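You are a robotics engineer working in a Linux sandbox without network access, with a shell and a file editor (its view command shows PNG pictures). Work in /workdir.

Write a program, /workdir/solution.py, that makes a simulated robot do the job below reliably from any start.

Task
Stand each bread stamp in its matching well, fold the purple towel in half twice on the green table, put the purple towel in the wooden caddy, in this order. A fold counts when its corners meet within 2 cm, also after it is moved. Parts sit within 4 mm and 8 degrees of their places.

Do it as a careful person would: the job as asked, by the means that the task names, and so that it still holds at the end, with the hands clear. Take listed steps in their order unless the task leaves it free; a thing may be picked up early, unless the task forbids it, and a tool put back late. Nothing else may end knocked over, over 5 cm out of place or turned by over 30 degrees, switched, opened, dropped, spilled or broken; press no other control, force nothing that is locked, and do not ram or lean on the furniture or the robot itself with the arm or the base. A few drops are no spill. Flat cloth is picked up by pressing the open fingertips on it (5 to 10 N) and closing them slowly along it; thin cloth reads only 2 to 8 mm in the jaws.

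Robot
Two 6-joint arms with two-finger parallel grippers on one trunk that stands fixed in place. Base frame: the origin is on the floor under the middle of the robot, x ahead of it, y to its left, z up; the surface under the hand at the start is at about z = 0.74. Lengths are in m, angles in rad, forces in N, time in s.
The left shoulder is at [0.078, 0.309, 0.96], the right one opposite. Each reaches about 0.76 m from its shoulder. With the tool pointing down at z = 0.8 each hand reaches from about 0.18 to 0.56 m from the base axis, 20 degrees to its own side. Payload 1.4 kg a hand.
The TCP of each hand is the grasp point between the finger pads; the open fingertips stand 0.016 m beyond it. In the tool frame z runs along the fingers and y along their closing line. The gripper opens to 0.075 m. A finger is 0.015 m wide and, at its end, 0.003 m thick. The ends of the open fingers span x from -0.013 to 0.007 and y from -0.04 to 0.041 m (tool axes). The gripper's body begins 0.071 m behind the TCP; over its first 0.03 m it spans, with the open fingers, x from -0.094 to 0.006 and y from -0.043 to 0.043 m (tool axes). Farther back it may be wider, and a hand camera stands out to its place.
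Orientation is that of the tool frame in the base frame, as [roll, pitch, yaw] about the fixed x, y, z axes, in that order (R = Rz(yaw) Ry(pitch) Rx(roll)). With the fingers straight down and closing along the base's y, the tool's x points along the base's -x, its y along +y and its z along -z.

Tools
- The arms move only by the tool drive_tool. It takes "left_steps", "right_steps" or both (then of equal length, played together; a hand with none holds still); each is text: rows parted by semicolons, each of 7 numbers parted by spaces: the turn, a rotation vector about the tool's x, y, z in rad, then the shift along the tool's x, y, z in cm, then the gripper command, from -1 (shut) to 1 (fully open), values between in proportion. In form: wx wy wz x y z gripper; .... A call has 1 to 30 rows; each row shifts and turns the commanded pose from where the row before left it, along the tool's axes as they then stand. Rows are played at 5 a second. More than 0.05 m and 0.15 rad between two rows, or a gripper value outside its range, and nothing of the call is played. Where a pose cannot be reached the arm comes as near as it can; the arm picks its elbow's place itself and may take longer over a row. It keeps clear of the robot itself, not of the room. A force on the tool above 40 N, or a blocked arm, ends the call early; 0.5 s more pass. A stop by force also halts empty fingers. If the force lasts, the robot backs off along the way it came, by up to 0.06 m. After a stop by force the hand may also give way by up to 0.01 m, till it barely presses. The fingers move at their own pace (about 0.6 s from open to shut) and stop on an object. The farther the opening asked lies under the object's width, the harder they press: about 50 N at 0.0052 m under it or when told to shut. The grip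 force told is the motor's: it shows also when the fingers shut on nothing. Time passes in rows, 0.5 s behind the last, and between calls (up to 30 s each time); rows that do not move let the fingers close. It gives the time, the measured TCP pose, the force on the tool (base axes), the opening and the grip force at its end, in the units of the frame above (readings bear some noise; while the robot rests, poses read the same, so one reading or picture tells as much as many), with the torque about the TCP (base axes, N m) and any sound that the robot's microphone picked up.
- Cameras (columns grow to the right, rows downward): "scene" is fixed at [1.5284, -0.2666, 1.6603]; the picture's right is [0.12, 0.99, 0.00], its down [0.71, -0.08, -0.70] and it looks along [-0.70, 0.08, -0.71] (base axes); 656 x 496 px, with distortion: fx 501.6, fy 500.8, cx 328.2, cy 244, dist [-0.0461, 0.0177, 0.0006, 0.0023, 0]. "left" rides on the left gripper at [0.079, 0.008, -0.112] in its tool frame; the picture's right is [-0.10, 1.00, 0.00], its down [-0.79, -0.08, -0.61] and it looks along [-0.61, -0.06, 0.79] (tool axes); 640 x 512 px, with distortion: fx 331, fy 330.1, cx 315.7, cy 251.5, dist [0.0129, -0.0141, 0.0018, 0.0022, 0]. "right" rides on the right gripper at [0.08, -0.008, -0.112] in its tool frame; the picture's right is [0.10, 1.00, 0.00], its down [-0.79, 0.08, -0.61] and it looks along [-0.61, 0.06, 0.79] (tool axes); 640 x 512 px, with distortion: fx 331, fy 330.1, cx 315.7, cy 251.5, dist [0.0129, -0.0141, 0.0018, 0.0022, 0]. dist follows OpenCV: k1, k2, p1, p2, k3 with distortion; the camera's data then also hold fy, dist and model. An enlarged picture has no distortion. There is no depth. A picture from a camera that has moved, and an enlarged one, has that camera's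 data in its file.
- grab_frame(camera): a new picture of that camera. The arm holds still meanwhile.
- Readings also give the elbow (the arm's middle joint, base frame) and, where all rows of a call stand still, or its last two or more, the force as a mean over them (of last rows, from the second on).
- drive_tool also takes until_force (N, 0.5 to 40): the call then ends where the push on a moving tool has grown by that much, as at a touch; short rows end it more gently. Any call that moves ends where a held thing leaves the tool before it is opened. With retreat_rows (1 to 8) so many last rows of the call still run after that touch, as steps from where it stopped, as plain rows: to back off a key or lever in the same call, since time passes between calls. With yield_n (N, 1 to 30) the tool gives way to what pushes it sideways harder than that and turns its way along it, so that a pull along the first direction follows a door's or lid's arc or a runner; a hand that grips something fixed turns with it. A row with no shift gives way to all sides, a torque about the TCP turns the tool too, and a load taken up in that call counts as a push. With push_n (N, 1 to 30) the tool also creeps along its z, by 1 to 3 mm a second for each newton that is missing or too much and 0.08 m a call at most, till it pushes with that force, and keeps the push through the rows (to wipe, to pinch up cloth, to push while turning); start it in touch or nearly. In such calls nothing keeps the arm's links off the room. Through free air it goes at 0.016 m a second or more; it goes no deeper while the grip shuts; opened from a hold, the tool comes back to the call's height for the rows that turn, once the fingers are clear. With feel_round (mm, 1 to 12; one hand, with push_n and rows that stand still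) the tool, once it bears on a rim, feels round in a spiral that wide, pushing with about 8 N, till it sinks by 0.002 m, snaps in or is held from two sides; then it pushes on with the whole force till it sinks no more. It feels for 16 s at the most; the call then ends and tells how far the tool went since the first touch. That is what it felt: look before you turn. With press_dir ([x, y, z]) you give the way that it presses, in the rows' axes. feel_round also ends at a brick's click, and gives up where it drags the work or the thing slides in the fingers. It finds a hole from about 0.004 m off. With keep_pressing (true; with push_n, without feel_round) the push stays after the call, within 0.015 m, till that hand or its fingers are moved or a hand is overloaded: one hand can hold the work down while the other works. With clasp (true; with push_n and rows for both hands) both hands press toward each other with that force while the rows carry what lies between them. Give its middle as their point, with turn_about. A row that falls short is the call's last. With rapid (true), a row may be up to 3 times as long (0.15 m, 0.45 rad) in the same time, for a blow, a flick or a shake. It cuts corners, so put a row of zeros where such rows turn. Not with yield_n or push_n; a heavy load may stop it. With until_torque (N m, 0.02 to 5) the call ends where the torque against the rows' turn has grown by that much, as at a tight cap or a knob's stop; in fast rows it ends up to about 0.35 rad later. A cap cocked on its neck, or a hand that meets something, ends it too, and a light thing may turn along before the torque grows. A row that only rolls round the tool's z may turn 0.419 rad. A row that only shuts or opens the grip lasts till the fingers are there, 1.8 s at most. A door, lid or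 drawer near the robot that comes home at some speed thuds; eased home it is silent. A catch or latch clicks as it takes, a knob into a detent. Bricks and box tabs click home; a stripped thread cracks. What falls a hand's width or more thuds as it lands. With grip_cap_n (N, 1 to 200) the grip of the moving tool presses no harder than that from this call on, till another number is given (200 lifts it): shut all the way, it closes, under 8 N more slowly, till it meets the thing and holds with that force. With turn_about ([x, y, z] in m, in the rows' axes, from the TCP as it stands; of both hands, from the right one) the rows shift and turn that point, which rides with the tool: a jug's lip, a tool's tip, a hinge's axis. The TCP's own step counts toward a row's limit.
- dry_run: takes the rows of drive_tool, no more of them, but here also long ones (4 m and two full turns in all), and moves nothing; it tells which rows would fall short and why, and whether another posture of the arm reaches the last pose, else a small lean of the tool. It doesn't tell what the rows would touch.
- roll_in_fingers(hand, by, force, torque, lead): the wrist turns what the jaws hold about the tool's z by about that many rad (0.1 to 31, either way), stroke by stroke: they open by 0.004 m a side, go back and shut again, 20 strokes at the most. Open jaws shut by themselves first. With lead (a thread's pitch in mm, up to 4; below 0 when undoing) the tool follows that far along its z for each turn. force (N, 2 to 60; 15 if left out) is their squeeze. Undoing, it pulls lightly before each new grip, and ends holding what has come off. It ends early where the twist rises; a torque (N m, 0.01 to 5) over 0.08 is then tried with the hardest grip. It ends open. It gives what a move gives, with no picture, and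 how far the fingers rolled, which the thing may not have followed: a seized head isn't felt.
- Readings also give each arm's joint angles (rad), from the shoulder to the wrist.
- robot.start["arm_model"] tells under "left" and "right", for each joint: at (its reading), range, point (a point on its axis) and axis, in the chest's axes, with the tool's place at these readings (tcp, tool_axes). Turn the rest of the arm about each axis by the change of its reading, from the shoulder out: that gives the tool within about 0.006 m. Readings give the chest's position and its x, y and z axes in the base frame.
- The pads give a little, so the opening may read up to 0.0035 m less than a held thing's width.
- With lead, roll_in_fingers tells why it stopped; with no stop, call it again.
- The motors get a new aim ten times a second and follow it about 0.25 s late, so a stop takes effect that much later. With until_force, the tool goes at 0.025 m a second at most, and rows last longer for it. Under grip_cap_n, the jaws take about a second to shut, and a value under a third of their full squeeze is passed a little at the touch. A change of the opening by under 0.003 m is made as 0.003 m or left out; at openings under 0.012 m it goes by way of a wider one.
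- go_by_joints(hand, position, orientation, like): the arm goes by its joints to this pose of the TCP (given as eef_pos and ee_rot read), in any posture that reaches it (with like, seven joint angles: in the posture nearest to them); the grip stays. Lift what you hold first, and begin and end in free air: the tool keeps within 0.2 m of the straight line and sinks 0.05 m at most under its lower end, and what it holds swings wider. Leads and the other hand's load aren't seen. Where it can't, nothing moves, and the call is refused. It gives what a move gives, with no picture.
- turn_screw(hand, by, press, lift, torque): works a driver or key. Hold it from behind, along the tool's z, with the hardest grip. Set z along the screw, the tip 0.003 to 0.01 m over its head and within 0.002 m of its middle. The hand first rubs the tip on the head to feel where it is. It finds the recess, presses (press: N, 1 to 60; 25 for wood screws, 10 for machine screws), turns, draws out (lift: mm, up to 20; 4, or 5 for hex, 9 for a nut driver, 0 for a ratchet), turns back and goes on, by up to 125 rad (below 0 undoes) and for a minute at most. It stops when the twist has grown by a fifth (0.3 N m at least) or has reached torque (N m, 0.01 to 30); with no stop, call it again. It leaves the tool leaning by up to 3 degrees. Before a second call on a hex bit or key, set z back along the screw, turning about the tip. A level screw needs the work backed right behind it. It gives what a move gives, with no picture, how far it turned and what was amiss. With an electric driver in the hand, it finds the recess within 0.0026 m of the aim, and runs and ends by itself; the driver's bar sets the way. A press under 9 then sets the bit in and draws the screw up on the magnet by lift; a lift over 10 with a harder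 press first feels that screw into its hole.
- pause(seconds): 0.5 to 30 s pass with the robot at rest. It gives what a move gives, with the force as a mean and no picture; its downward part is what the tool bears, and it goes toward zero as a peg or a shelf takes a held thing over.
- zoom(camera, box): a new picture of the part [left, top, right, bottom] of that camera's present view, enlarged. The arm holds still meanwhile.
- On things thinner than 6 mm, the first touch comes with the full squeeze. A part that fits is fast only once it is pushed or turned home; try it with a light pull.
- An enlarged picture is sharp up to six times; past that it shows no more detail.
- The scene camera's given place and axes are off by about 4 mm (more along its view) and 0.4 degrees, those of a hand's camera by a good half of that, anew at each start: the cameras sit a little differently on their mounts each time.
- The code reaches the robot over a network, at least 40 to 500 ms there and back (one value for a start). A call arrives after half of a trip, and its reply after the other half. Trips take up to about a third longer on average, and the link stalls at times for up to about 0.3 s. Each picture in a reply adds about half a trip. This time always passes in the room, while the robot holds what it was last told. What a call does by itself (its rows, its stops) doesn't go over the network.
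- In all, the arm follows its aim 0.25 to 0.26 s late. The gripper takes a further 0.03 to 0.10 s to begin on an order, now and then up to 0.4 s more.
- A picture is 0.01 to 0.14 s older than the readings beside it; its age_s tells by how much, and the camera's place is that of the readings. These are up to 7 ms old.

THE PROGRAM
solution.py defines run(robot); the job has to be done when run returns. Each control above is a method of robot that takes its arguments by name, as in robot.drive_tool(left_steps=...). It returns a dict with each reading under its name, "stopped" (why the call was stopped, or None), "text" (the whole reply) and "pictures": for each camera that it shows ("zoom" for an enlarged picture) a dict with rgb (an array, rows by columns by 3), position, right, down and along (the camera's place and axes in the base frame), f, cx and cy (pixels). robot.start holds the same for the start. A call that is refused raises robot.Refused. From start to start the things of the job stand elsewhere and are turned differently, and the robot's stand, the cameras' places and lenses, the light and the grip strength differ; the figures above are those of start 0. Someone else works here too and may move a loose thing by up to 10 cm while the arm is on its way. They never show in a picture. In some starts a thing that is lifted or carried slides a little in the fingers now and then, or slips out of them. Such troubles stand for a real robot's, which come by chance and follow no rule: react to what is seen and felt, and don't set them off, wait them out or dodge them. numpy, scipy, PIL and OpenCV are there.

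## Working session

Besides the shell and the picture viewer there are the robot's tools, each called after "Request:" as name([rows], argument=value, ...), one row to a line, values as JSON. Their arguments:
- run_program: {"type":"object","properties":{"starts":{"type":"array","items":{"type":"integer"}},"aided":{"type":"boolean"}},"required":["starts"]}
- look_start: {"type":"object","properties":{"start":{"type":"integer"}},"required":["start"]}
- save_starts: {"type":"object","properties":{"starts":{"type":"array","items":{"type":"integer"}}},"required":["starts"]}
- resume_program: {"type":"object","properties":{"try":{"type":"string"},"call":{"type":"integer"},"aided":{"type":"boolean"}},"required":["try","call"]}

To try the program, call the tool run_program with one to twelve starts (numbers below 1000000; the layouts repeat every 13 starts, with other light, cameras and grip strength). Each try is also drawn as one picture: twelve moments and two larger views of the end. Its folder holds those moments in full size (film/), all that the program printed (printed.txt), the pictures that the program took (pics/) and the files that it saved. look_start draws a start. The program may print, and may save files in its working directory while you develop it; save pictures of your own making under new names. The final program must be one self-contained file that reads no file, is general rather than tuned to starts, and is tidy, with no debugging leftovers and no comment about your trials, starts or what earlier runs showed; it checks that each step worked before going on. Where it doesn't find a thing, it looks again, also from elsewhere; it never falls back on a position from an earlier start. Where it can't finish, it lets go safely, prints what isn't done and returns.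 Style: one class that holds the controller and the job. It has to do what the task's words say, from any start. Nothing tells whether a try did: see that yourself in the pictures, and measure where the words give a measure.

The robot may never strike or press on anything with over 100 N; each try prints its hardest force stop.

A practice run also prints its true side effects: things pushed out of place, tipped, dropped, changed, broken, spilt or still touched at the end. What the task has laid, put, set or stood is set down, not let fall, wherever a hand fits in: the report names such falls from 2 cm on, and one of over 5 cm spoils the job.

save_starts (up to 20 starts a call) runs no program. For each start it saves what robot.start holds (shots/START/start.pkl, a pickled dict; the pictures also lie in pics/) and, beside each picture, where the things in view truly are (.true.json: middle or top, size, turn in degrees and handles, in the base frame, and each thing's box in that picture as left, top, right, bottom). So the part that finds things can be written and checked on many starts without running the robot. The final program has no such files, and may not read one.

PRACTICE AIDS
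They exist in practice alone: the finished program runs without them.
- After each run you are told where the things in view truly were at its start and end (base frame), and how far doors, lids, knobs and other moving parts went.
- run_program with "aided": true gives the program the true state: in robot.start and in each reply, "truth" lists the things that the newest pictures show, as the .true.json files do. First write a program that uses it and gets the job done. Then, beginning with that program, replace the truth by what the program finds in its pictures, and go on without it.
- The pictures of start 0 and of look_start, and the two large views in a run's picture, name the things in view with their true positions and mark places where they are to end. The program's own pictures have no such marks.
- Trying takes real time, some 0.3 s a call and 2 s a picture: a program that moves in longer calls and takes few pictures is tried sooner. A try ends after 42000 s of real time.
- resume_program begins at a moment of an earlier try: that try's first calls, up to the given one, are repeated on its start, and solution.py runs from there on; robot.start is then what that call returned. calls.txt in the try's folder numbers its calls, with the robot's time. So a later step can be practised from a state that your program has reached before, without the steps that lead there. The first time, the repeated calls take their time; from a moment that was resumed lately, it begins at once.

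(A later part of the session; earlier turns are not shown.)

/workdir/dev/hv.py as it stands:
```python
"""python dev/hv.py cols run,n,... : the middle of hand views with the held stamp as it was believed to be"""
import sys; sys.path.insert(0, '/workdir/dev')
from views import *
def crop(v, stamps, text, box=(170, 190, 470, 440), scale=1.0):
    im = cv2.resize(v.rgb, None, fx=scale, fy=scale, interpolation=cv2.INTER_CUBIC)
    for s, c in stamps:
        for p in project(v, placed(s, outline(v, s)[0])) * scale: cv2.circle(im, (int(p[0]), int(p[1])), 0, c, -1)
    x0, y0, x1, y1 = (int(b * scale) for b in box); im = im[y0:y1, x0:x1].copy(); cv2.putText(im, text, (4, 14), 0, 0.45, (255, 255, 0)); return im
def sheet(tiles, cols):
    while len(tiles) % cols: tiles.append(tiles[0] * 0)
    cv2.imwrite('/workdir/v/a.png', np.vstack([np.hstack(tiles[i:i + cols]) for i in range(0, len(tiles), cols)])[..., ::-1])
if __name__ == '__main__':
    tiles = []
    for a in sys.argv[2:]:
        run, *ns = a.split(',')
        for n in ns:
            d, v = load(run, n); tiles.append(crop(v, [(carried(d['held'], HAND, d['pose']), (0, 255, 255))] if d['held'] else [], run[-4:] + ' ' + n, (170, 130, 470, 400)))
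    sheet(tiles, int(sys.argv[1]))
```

```bash
cd /workdir; ls src; wc -l src/*.py; grep RES runs/160_start1013/log.txt runs/161_start1013/log.txt; cat src/e91.py; cat trials.txt points.txt
```

```text
a_clear.py
a_head.py
a_stamps.py
b_job.py
build.sh
c_a_stamps.py
c_b_stamps.py
c_towel.py
cl.sh
dev_tail.py
e66.py
e80.py
e81.py
e82.py
e83.py
e84.py
e85.py
e86.py
e87.py
e88.py
e89.py
e90.py
e91.py
f.sh
g.sh
l.sh
last.sh
release.py
res.sh
st.sh
x_cloth.py
    47 src/a_clear.py
   555 src/a_head.py
   115 src/a_stamps.py
   228 src/b_job.py
   111 src/c_a_stamps.py
   255 src/c_b_stamps.py
   427 src/c_towel.py
   136 src/dev_tail.py
    10 src/e66.py
     2 src/e80.py
    10 src/e81.py
     3 src/e82.py
    23 src/e83.py
    23 src/e84.py
    38 src/e85.py
     7 src/e86.py
    29 src/e87.py
    19 src/e88.py
     5 src/e89.py
    20 src/e90.py
    24 src/e91.py
    10 src/release.py
     0 src/x_cloth.py
  2097 total
runs/160_start1013/log.txt:RES mid ('l', [-1.4, -2.3, 7.5], 'tilt', np.float64(-0.2), [0.6, 0.5, 7.4], 0.0174) ('r', [-0.3, -0.7, -4.0], 'tilt', np.float64(-0.8), [2.2, -1.3, 8.2], 0.0166)
runs/161_start1013/log.txt:RES mid ('l', [-2.5, 0.2, 6.5], 'tilt', np.float64(-0.5), [-0.9, 1.8, 10.6], 0.017) ('r', [-2.2, -2.0, -4.9], 'tilt', np.float64(-1.1), [-5.9, 3.0, 10.0], 0.0152)
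def run(robot):
    j = resumed(robot); P.update(push=7, mid=0.017, rows=6, wide=0.04, yaw=0.2, pics=0, cap=40, lean=0, tilt=0, full=0); next_trial(); fake_stamps(j); self = j
    towel = Record(middle=np.array([0.4734, -0.2794, 0.74]), across=level(0.1858), along=level(0.1858 + np.pi / 2)); spots = j.middle_spots(towel); axes = {}
    for h in SIDE:
        spots[h] = j.see_middle(h, towel, spots[h]); way = turn(P['yaw'] * Z) @ -towel.along
        axes[h] = j.leaning(h, spots[h] + 0.03 * Z - 0.004 * towel.along, turn(P['lean'] * (h == RIGHT) * np.cross(way, Z)) @ tool_axes(heading(way), 0), way).axes
    axes = {h: a @ turn(np.radians(P['tilt']) * X) for h, a in axes.items()}
    hands = list(SIDE); aims, misses = dict(spots), dict.fromkeys(hands, 0)
    def at(hand, height, *rest, **named): return tips_at(aims[hand] + height * Z, axes[hand], *rest, **named)
    def rep(tag):
        log('RES', tag, *[(h[0], ((j.tip(h) - spots[h]) @ np.array([towel.across, towel.along, Z]).T * 1000).round(1).tolist(), 'tilt', round(np.degrees(j.pose(h)[1][2, 1]), 1), j.reading[h + '_force'], j.width(h)) for h in hands])
        if P['pics']: [j.hand_view(h) for h in hands]
    for _ in range(3):
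        aims = {hand: aims[hand] - misses[hand] for hand in hands}
        self.lead({hand: [at(hand, 0.015, P['wide'], 0), at(hand, 0.006), at(hand, -0.001, P['wide'], 4, 2)] for hand in hands})
        misses = {hand: flat(self.tip(hand)) - spots[hand] for hand in hands}
        if max(abs(misses[hand] @ axes[hand][:, 1]) for hand in hands) < 0.0025: break
    aims = {h: flat(aims[h]) + (j.tip(h)[2] + 0.001 - TABLE_Z) * Z for h in hands}
    self.drive({hand: [Step(opening=max(0.017, self.width(hand)), push=P['push']), at(hand, -0.001, P['mid'], rows=P['rows'])] for hand in hands}); rep('mid')
    if not P['full']: return [j.hand_view(h) for h in hands], log('real', round(time.time() - T0))
    self.drive({hand: [at(hand, -0.001, 0.0, P['push']), Step(rows=3)] for hand in hands}, grip_cap_n=P['cap']); rep('shut')
    j.drive({h: [at(h, 0.02, push=0, rows=2)] for h in SIDE})
    for h in SIDE: log('RES', (stripes_beside(j.hand_view(h), j.tip(h), towel.across) * 1000).round().astype(int), j.width(h))
    log('real', round(time.time() - T0))
push=10,tilt=1.5
push=10,tilt=-1.5

9 111_start9/021
1 128_start1/009
6 092_start6/035
1004 117_start1004/173
13 116_start13/172
1007 135_start1007/138
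1001 142_start1001/081
1005 140_start1005/026
1013 156_start1013/028
```

```bash
cd /workdir; cat src/c_towel.py
```

```text
    # ---- handling cloth

    def tip(self, hand):
        return fingertips(*self.pose(hand))

    def leaning(self, hand, point, axes, way, *rest, **named):
        """The step to a point with the fingers leaned toward a way as little as the arm's reach allows."""
        for lean in np.arange(0, 1.2, 0.02):
            step = tips_at(point, turn(lean * np.cross(way, Z)) @ axes, *rest, **named)
            if self.room(hand, *step[:2]) > 0.06:
                return step
        raise Trouble(f"the {hand} hand can't reach {point.round(2)}")

    def reaching(self, hand, point, axes, *rest, **named):
        return self.leaning(hand, point, axes, unit(flat(point) - flat(shoulder(hand))), *rest, **named)

    def holds_cloth(self, hand):
        return self.goal[hand].opening == 0 and 0.0012 < self.width(hand) < 0.02

    def check_hold(self, *hands):
        if not all(map(self.holds_cloth, hands)):
            raise Trouble("the towel is not in the fingers")

    def pinch(self, hands, spots, axes, push):
        """Presses the open fingertips on the cloth and closes them along it."""
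        aims, misses = dict(spots), dict.fromkeys(hands, 0)

        def at(hand, height, *rest, **named):
            return tips_at(aims[hand] + height * Z, axes[hand], *rest, **named)

        for _ in range(3):
            aims = {hand: aims[hand] - misses[hand] for hand in hands}
            self.lead({hand: [at(hand, 0.015, 0.04, 0), at(hand, 0.006), at(hand, -0.001, 0.04, 4, 2)] for hand in hands})
            misses = {hand: flat(self.tip(hand)) - spots[hand] for hand in hands}
            self.note(misses=list(misses.values()))
            if max(abs(misses[hand] @ axes[hand][:, 1]) for hand in hands) < 0.0025:
                break
        self.drive({hand: [Step(opening=max(0.017, self.width(hand)), push=push), at(hand, -0.001, 0.017, rows=6)] for hand in hands})
        self.drive({hand: [at(hand, -0.001, 0.0, push), Step(rows=3)] for hand in hands}, grip_cap_n=40)
        self.note(w=[self.width(hand) for hand in hands], grip=[self.reading[hand + '_grip_force'] for hand in hands])
        for _ in range(3):
            weak = [hand for hand in hands if self.reading[hand + "_grip_force"] < 10]
            if weak:
                self.drive({hand: [tips_at(flat(self.tip(hand)), axes[hand], push=0)] for hand in hands})
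                self.drive({hand: [Step(opening=self.width(hand) + 0.004), Step(opening=0.0), Step(rows=2)] for hand in weak})
                self.note(w=[self.width(hand) for hand in hands], grip=[self.reading[hand + '_grip_force'] for hand in hands])

    def slide(self, hand, points, angles, push, jaws=None, opening=FULL_OPENING, exact=None):
        """Presses the open fingertips on cloth and leads it through these points, turned by these angles.

        The jaws may be wanted along a given line, and the length of the slide may be wanted exact along another.
        """
        azimuths = np.arange(0, 2 * np.pi, 0.1) if jaws is None else heading(jaws) + np.array([-1, 1]) * np.pi / 2
        spins, choices = np.array([turn(angle * Z) for angle in angles]), []
        for azimuth, tilt in product(azimuths, np.arange(-0.6, 0.81, 0.1)):
            axes = spins @ tool_axes(azimuth, tilt)
            positions = points - axes @ FINGERTIP
            room, rolls = self.room(hand, positions + 0.03 * Z, axes).min(), self.joints(hand, positions, axes)[:, 5]
            if room > 0.02 and abs(np.diff(rolls)).max() < 2:
                choices.append((abs(tilt) + 20 * max(0, 0.15 - room) + 0.05 * abs(rolls).max(), positions, axes))
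        for _, positions, axes in sorted(choices, key=lambda choice: choice[0]):
            if hand_gaps(positions + 0.005 * Z, axes, opening, self.bodies()).min() > 0.006:
                break
        else:
            raise Trouble(f"the {hand} hand can't slide the towel there")
        leg = points[-1] - points[-2]
        positions[-1] += leg * min(0.3, 0.009 / (np.linalg.norm(leg) + 1e-9))  # as far as the soft joints trail
        steps = [Step(*pose) for pose in zip(positions, axes)]
        self.note(slide=axes[0][:, 2], jaws=axes[0][:, 1], shift=points[-1] - points[0], angle=angles[-1])
        self.travel(hand, Step(positions[0] + 0.035 * Z, axes[0], opening))
        self.lead({hand: [Step(positions[0] + 0.012 * Z), steps[0]._replace(push=push, rows=3)]}, 0.03)
        end = self.tip(hand) + points[-1] - points[0]
        self.lead({hand: [*steps[1:], Step(rows=1)]}, 0.03)
        for _ in range(0 if exact is None else 4):
            way = exact * np.sign(leg @ exact)
            lack = (end - self.tip(hand)) @ way + 0.002  # the cloth yields before it follows
            self.note(lack=lack)
            if lack < 0.0012:
                break
            self.lead({hand: [Step(self.goal[hand].position + (lack + 0.001) * way, rows=2)]})
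        self.lead({hand: [Step(self.pose(hand)[0], push=0, rows=2), Step(self.pose(hand)[0] + 0.04 * Z)]}, 0.03)
        self.travel(hand, Step(*self.rest_pose(hand), FULL_OPENING))

    # ---- finding the towel

    def towel_views(self, middle, width):
        """Views in which to look for the towel, each with its middle: around a point, all over its side of the table, and from a hand."""
        yield self.scene_view(middle, width), middle
        middle = self.table_corner + [0.2, 0.36, 0]
        yield self.scene_view(middle, 1.1), middle
        view = self.look_at(RIGHT, middle, 0.5)
        self.park(RIGHT)
        yield view, middle

    def find_towel(self):
        """The open towel's middle and the directions of its sides, from its far edge."""
        for view, middle in self.towel_views(self.table_corner + [0.2, 0.28, 0], 0.75):
            points = towel_points(view, middle)
            if len(points) > 0.55 * TOWEL_WIDTH * TOWEL_LENGTH * 1e6:
                far_left, far_right = corner_of(points, X + Y), corner_of(points, X - Y)
                along = unit(far_left - far_right)
                across = np.cross(along, Z)
                whole = np.linalg.norm(far_left - far_right) > TOWEL_LENGTH - 0.015
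                far = (far_left + far_right) / 2 if whole else far_left - TOWEL_LENGTH / 2 * along
                return Record(middle=far - TOWEL_WIDTH / 2 * across, across=across, along=along, whole=whole)
        raise Trouble("the towel is not seen lying open")

    def find_folded(self, middle, width, way, height=0.003):
        """The rectangle around the folded towel."""
        for view, middle in self.towel_views(middle, width):
            points = towel_points(view, middle, height)
            points = points[points[:, 1] > self.table_corner[1]]
            pixels = project(view, points)
            if len(points) > 0.12 * TOWEL_WIDTH * TOWEL_LENGTH * 1e6 and (pixels > 4).all() and (pixels < np.array(view.image.shape[1::-1]) - 5).all():
                return rectangle_of(points, way)
        raise Trouble("the towel is not seen")

    def find_strip(self):
        """The once folded towel. Its right end may hang over the table's edge, so it is measured from its left end."""
        strip = self.find_folded(self.table_corner + [0.1, 0.29, 0], 0.7, Y)
        if strip.breadth > 0.2 or strip.length < 0.3:
            raise Trouble("the towel does not lie folded once")
        strip.middle, strip.length = strip.middle + (strip.length - STRIP_LENGTH) / 2 * strip.along, STRIP_LENGTH
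        return strip

    def find_packet(self, height=0.008):
        """The twice folded towel, whose length points to its loop."""
        packet = self.find_folded(self.packet.middle, 0.5, self.packet.along, height)
        if packet.breadth > 0.22 or packet.length > 0.3:
            raise Trouble("the towel does not lie folded twice")
        self.packet = packet
        return packet

    # ---- folding

    def drag_towel(self, towel, shift):
        """Slides the open towel by the side that leads."""
        spots = [towel.middle + (TOWEL_LENGTH / 2 - 0.05) * np.sign(shift @ towel.along) * towel.along + part * towel.across
                 for part in np.arange(-0.11, 0.111, 0.01)]
        for spot in sorted(spots, key=lambda spot: -unit(spot - towel.middle) @ shift):
            ends = np.array([spot, spot + shift])
            if ends[:, 0].min() > self.table_corner[0] + 0.035:
                with suppress(Trouble):
                    return self.slide(RIGHT, ends - 0.002 * Z, [0, 0], 5, towel.along, 0.05)
        raise Trouble("the towel can't be slid within reach")

    def middle_spots(self, towel, shift=0):
        return {hand: towel.middle + shift + SIDE[hand] * (TOWEL_LENGTH / 2 - HEM_INSET) * towel.along for hand in SIDE}

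    def middle_axes(self, hand, towel, spot):
        """How a hand takes the open towel at a spot; the left one has to lean for it. Jaws set askew make the halves hang true."""
        way = turn(0.2 * Z) @ -towel.along
        return self.leaning(hand, spot + 0.03 * Z - 0.004 * towel.along, tool_axes(heading(way), 0), way).axes

    def middle_lean(self, towel, shift=0):
        """How far the hands would lean to take the open towel, if that can be done well within the table's edges."""
        spots = self.middle_spots(towel, shift)
        if all(((spot - self.table_corner)[:2] > [0.045, HEM_INSET + 0.025]).all() for spot in spots.values()):
            with suppress(Trouble):
                return max(np.arccos(-self.middle_axes(hand, towel, spot)[2, 2]) for hand, spot in spots.items())
        return np.pi

    def towel_within_reach(self):
        """Slides the towel till both hands reach its long middle line."""
        for _ in range(4):
            towel = self.find_towel()
            self.note(lean=self.middle_lean(towel))
            if towel.whole and self.middle_lean(towel) < 0.53:
                return towel
            aside = self.caddy.t[1] - 0.165 - TOWEL_LENGTH / 2 * towel.along[1] - TOWEL_WIDTH / 2 * abs(towel.across[1]) - towel.middle[1]
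            shifts = [aside * Y + ahead * X for ahead in np.arange(-0.07, 0.071, 0.01)]
            self.drag_towel(towel, min(shifts, key=lambda shift: max(0.4, self.middle_lean(towel, shift)) + 2 * abs(shift[0])))
        raise Trouble("the towel does not come within reach")

    def see_middle(self, hand, towel, rough):
        """The spot on the open towel's middle line, as the hand sees it that hovers roughly over it."""
        view = self.hand_view(hand)
        points, outward = towel_points(view, rough, 0.001, (0.25, 0.2)), SIDE[hand] * towel.along
        across = (border_of(points, rough - 0.035 * towel.along, towel.across) - rough) @ towel.across - TOWEL_WIDTH / 2
        along = (border_of(points, rough - 0.07 * towel.across, outward) - rough) @ outward - HEM_INSET
        by_stripes = stripes_beside(view, rough, towel.across) - MIDDLE_STRIPE
        self.note(across=across, along=along, stripes=by_stripes)
        if max(abs(across), abs(along)) > 0.03:
            raise Trouble("the towel is not where it was")
        return rough + next(iter(by_stripes[abs(by_stripes - across) < 0.02]), across) * towel.across + along * outward

    def lifts_evenly(self, hand, towel):
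        """Whether a hand has raised the towel in a single ridge along its middle."""
        seen = stripes_beside(self.hand_view(hand), self.tip(hand), towel.across)
        self.note(up=seen, w=self.width(hand), lean=np.arccos(-self.pose(hand)[1][2, 2]), room=self.room(hand, *self.pose(hand)))
        return any((abs(seen[:, None] - nearness * PINCHED_STRIPES) < 0.006).any(0).sum() >= 3 for nearness in (1, 1.06, 1.12))

    def take_middle(self, towel):
        """Pinches up the open towel at two spots; a hand that gets it unevenly smooths it out and tries again."""
        spots, empty = self.middle_spots(towel), list(SIDE)
        axes = {hand: self.middle_axes(hand, towel, spots[hand]) for hand in SIDE}

        def at(hand, height, *rest, **named):
            return tips_at(spots[hand] + height * Z, axes[hand], *rest, **named)

        self.lead(self.swing({hand: at(hand, 0.03, 0.04) for hand in SIDE}))
        for tries in range(4):
            for hand in empty:
                spots[hand] = self.see_middle(hand, towel, spots[hand])
                axes[hand] = self.middle_axes(hand, towel, spots[hand])
            self.pinch(empty, spots, axes, 7 + tries)
            self.lead({hand: [at(hand, 0.02, push=0, rows=2)] for hand in empty})
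            empty = [hand for hand in empty if not (self.holds_cloth(hand) and (tries == 3 or self.lifts_evenly(hand, towel)))]
            if not empty:
                return spots, axes
            self.lead({hand: [at(hand, -0.001, push=5, rows=3), Step(opening=0.046, rows=5), at(hand, 0.03, push=0, rows=2)] for hand in empty})
        raise Trouble("the towel is not in the fingers")

    def fold_lengthwise(self):
        """Lifts the towel by its long middle line, so that the halves hang together, and draws it back onto the table."""
        towel = self.towel_within_reach()
        spots, axes = self.take_middle(towel)
        self.peek(spots)
        taut = np.linalg.norm(spots[LEFT] - spots[RIGHT]) / 2 + 0.005
        edge = flat([self.table_corner[0], self.caddy.t[1] - 0.41])

        def held(hand, ahead, height, *rest, **named):
            straight = turn(-heading(towel.across) * Z) @ axes[hand]
            return self.leaning(hand, edge + [ahead, SIDE[hand] * taut, height], straight, -Y, *rest, **named)

        self.lead({hand: [held(hand, towel.middle[0] - edge[0] - 0.06, 0.13), held(hand, -0.03, 0.17), held(hand, -0.03, 0.05)] for hand in SIDE}, 0.03)
        self.check_hold(*SIDE)
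        self.note(w=[self.width(hand) for hand in SIDE], grip=[self.reading[hand + '_grip_force'] for hand in SIDE])
        self.lead({hand: [held(hand, 0.09, 0.035), held(hand, 0.16, 0.015), held(hand, 0.172, 0.012, 0.024, rows=2),
                          held(hand, 0.19, 0.012, rows=2), held(hand, 0.18, 0.065)] for hand in SIDE}, 0.02)
        self.park(*SIDE)
        self.find_strip()

    def see_hem(self, hand, cloth, inward, inset):
        """Points on the cloth's hem, inset from its open side, on that side and on the table's edge, as a hand sees them."""
        rough = cloth.middle - cloth.length / 2 * cloth.along
        edge, open_side = rough - (rough - self.table_corner) @ inward * inward, SIDE[hand] * cloth.across
        point = edge + 0.035 * inward + 0.02 * open_side
        view = self.look_at(hand, point, 0.28, swerve=angle_between(point - shoulder(hand), np.cross(inward, Z)))
        side = border_of(towel_points(view, rough), rough + 0.04 * cloth.along, open_side)
        grip = border_of(towel_points(view, rough, rim=False), side - inset * open_side, -cloth.along)
        found = edge_beside(view, grip - (grip - edge) @ inward * inward, inward)
        self.note(rough=rough, side=side, hem=grip, edge=found)
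        self.table_corner = self.table_corner + (found - edge) @ inward * inward
        if abs((grip - rough) @ cloth.along) > 0.03 or abs((side - rough) @ open_side - cloth.breadth / 2) > 0.03:
            raise Trouble("the towel is not where it was")
        return Record(grip=grip, side=side, edge=found)

    def hem_over_edge(self, hand, find, place, inward, inset):
        """Slides the cloth till its hem juts past the table's edge at this place along it, but not so far as to droop."""
        along = np.cross(inward, Z)
        for slides in range(6):
            cloth = find()
            middle, angle = cloth.middle - cloth.length / 2 * cloth.along, angle_between(cloth.along, inward)
            hem = self.see_hem(hand, cloth, inward, inset) if -0.04 < (middle - self.table_corner) @ inward < 0.11 else None
            grip = hem.grip if hem else middle
            short, aside = (grip - self.table_corner) @ inward + OVERHANG, (middle - self.table_corner) @ along - place
            self.note(length=cloth.length, breadth=cloth.breadth, angle=angle, short=short, aside=aside)
            if hem and abs(angle) < 0.1 and abs(aside) < 0.016 and abs(short) < 0.004 + 0.0005 * slides:
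                return cloth, hem
            spot = middle + (0.125 if short > -0.03 else cloth.length - 0.125) * cloth.along
            goal = grip - short * inward - aside * along + turn(angle * Z) @ (spot - grip)
            self.slide(hand, np.array([spot, goal]), [0, angle], 5, along, 0.06, inward)
        raise Trouble("the towel does not come to the table's edge")

    def scoop(self, hand, edge, inward):
        """Brings one finger up the table's side under the jutting hem and shuts the jaws on all layers; returns the hand's tilt."""
        def lower_tip(out, up, most, opening, **named):
            for lean in np.arange(most, 0, -0.01):
                axes = edge_axes(inward, lean, tilt)
                step = tips_at(edge - out * inward + up * Z + opening / 2 * axes[:, 1], axes, opening, **named)
                if (step.position - axes @ WRIST_TO_TCP - self.error[hand][BASE])[0] > CHEST_CLEAR:
                    break
            return step

        for tilt in np.arange(0.27, 0.9, 0.02):
            around = [lower_tip(0.026, 0.02, 0.4, 0.072), lower_tip(0.025, -0.02, 0.5, 0.072), lower_tip(0.001, -0.028, 0.7, 0.072)]
            up = [lower_tip(0.001, -0.006, 0.7, 0.045), lower_tip(-0.001, 0.004, 0.7, 0.02), Step(rows=1)]
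            shut = lower_tip(-0.001, 0.004, 0.7, 0.0, rows=3)
            if min(self.room(hand, *step[:2]) for step in (*around, shut)) > 0.2:
                break
        self.travel(hand, around[0])
        self.lead({hand: around[1:]}, 0.02)
        self.show(hand, tag=tilt)
        self.lead({hand: up}, 0.01)
        self.drive({hand: [shut, Step(rows=3)]}, grip_cap_n=40)
        self.raw('RES shut', edge)
        self.check_hold(hand)
        return tilt

    def see_tail(self, strip):
        """The loose corner at the strip's left end, as the right hand sees it."""
        rough = strip.middle + strip.length / 2 * strip.along - strip.breadth / 2 * strip.across
        view = self.look_at(RIGHT, rough + 0.03 * strip.across, 0.25, swerve=angle_between(rough - shoulder(RIGHT), X))
        return corner_of(towel_points(view, rough, 0.002, (0.06, 0.06)), strip.along - strip.across)

    def fold_across(self):
        """Takes the strip's right hem by its faces and lays it on the left one."""
        strip, hem = self.hem_over_edge(RIGHT, self.find_strip, 0.1, Y, 0.072)
        tail = self.see_tail(strip)
        if np.linalg.norm(self.see_hem(RIGHT, strip, Y, 0.072).grip - hem.grip) > 0.008:
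            raise Trouble("the towel has been moved")
        along, across, tilt = strip.along, strip.across, self.scoop(RIGHT, hem.edge, Y)
        start = flat(self.tip(RIGHT))
        bite, aside = (hem.edge - hem.grip) @ along, (start - hem.side) @ across

        def held(point, height, lean, *rest, **named):
            return self.leaning(RIGHT, point + height * Z, edge_axes(Y, lean, tilt), X, *rest, **named)

        self.lead({RIGHT: [held(start + 0.005 * along, 0.03, 0.6), held(start + 0.04 * along, 0.08, 0.3), held(start + 0.12 * along, 0.14, 0)]}, 0.03)
        self.check_hold(RIGHT)
        end = tail + aside * across - (bite - 0.002) * along
        self.lead({RIGHT: [held(end - 0.19 * along, 0.145, -0.35), held(end - 0.11 * along, 0.1, -0.55), held(end - 0.04 * along, 0.045, -0.7)]}, 0.025)
        with suppress(Trouble):  # the scoop can have drawn the strip along
            beside = tail + 0.03 * across
            drawn = (border_of(towel_points(self.hand_view(RIGHT), beside, 0.002, (0.035, 0.035)), beside, along) - tail) @ along
            end = end + drawn * along * (abs(drawn) < 0.025)
            self.note(bite=bite, aside=aside, tail=tail, drawn=drawn, w=self.width(RIGHT))
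            self.raw('RES B', tail)
        self.lead({RIGHT: [held(end - 0.005 * along, 0.028, -0.7), held(end, 0.018, -0.7), Step(rows=1)]}, 0.025)
        self.check_hold(RIGHT)
        self.note(miss=self.tip(RIGHT) - end, w=self.width(RIGHT))
        self.lead({RIGHT: [Step(opening=0.016, rows=3), held(end + 0.032 * along, 0.022, -0.7), held(end + 0.035 * along, 0.1, -0.3)]}, 0.02)
        self.park(RIGHT)
        self.packet = Record(middle=end - 0.1 * along, along=-along)
        self.find_packet()

    # ---- stowing

    def in_compartment(self, x, y, height=0.0):
        return placed(self.caddy, np.array([x, y - 0.036, height]))

    def turn_packet(self):
        """Slides the folded towel to the caddy's side and turns its loop away from the robot."""
        goal, parts = flat([self.table_corner[0] + 0.145, self.caddy.t[1] - 0.25]), np.linspace(0, 1, 7)
        for _ in range(4):
            packet = self.find_packet()
            angle = angle_between(packet.along, X)
            self.note(length=packet.length, breadth=packet.breadth, miss=packet.middle - goal, angle=angle)
            if abs(angle) < 0.3 and np.linalg.norm(packet.middle - goal) < 0.06:
                return
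            points = packet.middle + np.c_[np.minimum(1, 3 * parts), parts, parts] * (goal - packet.middle)
            self.slide(RIGHT, points + 0.003 * Z, parts * (angle + np.clip(0.1 * angle, -0.06, 0.06)), 6)
            self.packet = Record(middle=goal, along=X)
        raise Trouble("the folded towel does not come to the caddy")

    def carry_in(self):
        """Takes the folded towel by its four hems, lifts it till it hangs and lays it in the compartment, loop first.

        It is held near its four loose corners. A swing to the side on the way down spreads out the closed corner, which droops.
        """
        self.turn_packet()
        packet, hem = self.hem_over_edge(LEFT, self.find_packet, self.table_corner[1] - self.caddy.t[1] + 0.25, X, 0.055)
        self.follow_caddy(self.scene_view(self.caddy.t, 0.62))
        tilt = self.scoop(LEFT, hem.edge, X)
        start = flat(self.tip(LEFT))
        aside = (hem.side - start) @ packet.across - 0.082

        def held(point, lean):
            return self.reaching(LEFT, point, edge_axes(X, lean, tilt))

        def over(x, y, height, lean=0.7):
            return held(self.in_compartment(x, y + aside, height), lean)

        self.go(held(start + [0.015, 0, 0.04], 0.45), held(start + [0.05, 0, 0.13], 0.55), held(start + [0.1, 0, 0.21], 0.6),
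                held(start + [0.13, 0, 0.285], 0.6), pace=0.028)
        self.check_hold(LEFT)
        self.go(over(0.113, -0.02, 0.285), Step(rows=2), pace=0.028)
        self.check_hold(LEFT)
        self.raw('RES over', self.in_compartment(0.1, -0.09, 0.12))
        self.go(over(0.113, -0.02, 0.23), over(0.075, 0, 0.19), over(0.023, 0.035, 0.14), over(-0.027, 0.05, 0.095), Step(rows=1), pace=0.02)
        self.raw('RES low', self.in_compartment(0, -0.09, 0.05))
        self.go(over(-0.057, 0.03, 0.06), Step(rows=1), over(-0.075, -0.006, 0.03), Step(rows=1), pace=0.02)
        self.packet = Record(middle=self.in_compartment(0, 0), along=X)
        self.raw('RES down', self.in_compartment(0, -0.09, 0.05))
        self.go(Step(opening=0.018, rows=3), over(-0.114, -0.003, 0.04), over(-0.126, 0, 0.12, 0.5), pace=0.02)
        self.park(LEFT)

    def stow_towel(self):
        """Brings the folded towel into the caddy and slides it till it lies between the walls."""
        if not covers(self.caddy, self.packet.middle):
            self.carry_in()
        for slides in range(4):
            goal, packet = self.in_compartment(0, 0), self.find_packet(0.016)
            sides = np.array([packet.length * packet.along, packet.breadth * packet.across])
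            jut = (abs((packet.middle - goal) @ self.caddy.R) + abs(sides @ self.caddy.R).sum(0) / 2)[:2] - COMPARTMENT
            angle = angle_between(packet.along, self.caddy.R[:, 0])
            self.note(length=packet.length, breadth=packet.breadth, miss=packet.middle - goal, angle=angle, jut=jut)
            if jut.max() < 0.005 + 0.004 * slides:
                return
            if slides < 3:
                self.slide(LEFT, np.array([packet.middle, goal]) + 0.011 * Z, [0, 1.1 * angle], 7)
        raise Trouble("the towel does not lie flat in the caddy")

    # ---- the job

    def let_go(self):
        """Sets down what the hands hold, opens them and brings them to rest."""
        self.set_stamp_down()
        holding = [hand for hand in SIDE if self.holds_cloth(hand) and self.tip(hand)[2] > TABLE_Z + 0.04]
        with suppress(Trouble):
            if holding:
                self.drive({hand: [Step(self.goal[hand].position + (TABLE_Z + 0.04 - self.tip(hand)[2]) * Z)] for hand in holding}, until_force=15)
        for hand in SIDE:
            self.clear_hand(hand)
        with suppress(Trouble):
            self.park(*SIDE)

    def attempt(self, step):
        """Does a step of the job, beginning anew after a mishap; returns whether it got done."""
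        for _ in range(3):
            try:
                step()
                return True
            except (Trouble, self.robot.Refused) as trouble:
                print(f"Stopped: {trouble}.")
                self.let_go()
        return False

    def run(self):
        steps = [("finding the caddy", self.calibrate), ("standing the stamps in their wells", self.stand_stamps),
                 ("the towel's first fold", self.fold_lengthwise), ("the towel's second fold", self.fold_across),
                 ("putting the towel in the caddy", self.stow_towel), ("the last check of the stamps", self.stand_stamps)]
        while steps and self.attempt(steps[0][1]):
            steps.pop(0)
        print("Not done: " + ", ".join(name for name, _ in steps) + "." if steps else "Done.")
```

```bash
cd /workdir/dev; python cv.py 4 160_start1013,6,7 161_start1013,6,7; ls ../runs/161_start1013 ../runs/161_start1013/pics; cat cv.py
```

```text
../runs/161_start1013:
001_left.view
002_right.view
003_state.pkl
004_state.pkl
005_state.pkl
006_left.view
007_right.view
calls.txt
film
film.png
log.txt
pics
printed.txt
solution.py

../runs/161_start1013/pics:
038_left.json
038_left.png
039_right.json
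039_right.png
045_left.json
045_left.png
046_right.json
046_right.png
"""python dev/cv.py cols run,n,... : the fingers' part of hand views"""
from hv import *
tiles = []
for a in sys.argv[2:]:
    run, *ns = a.split(',')
    for n in ns: tiles.append(crop(load(run, n)[1], [], run[:3] + ' ' + n, (200, 130, 440, 310), 1.3))
sheet(tiles, int(sys.argv[1]))
```

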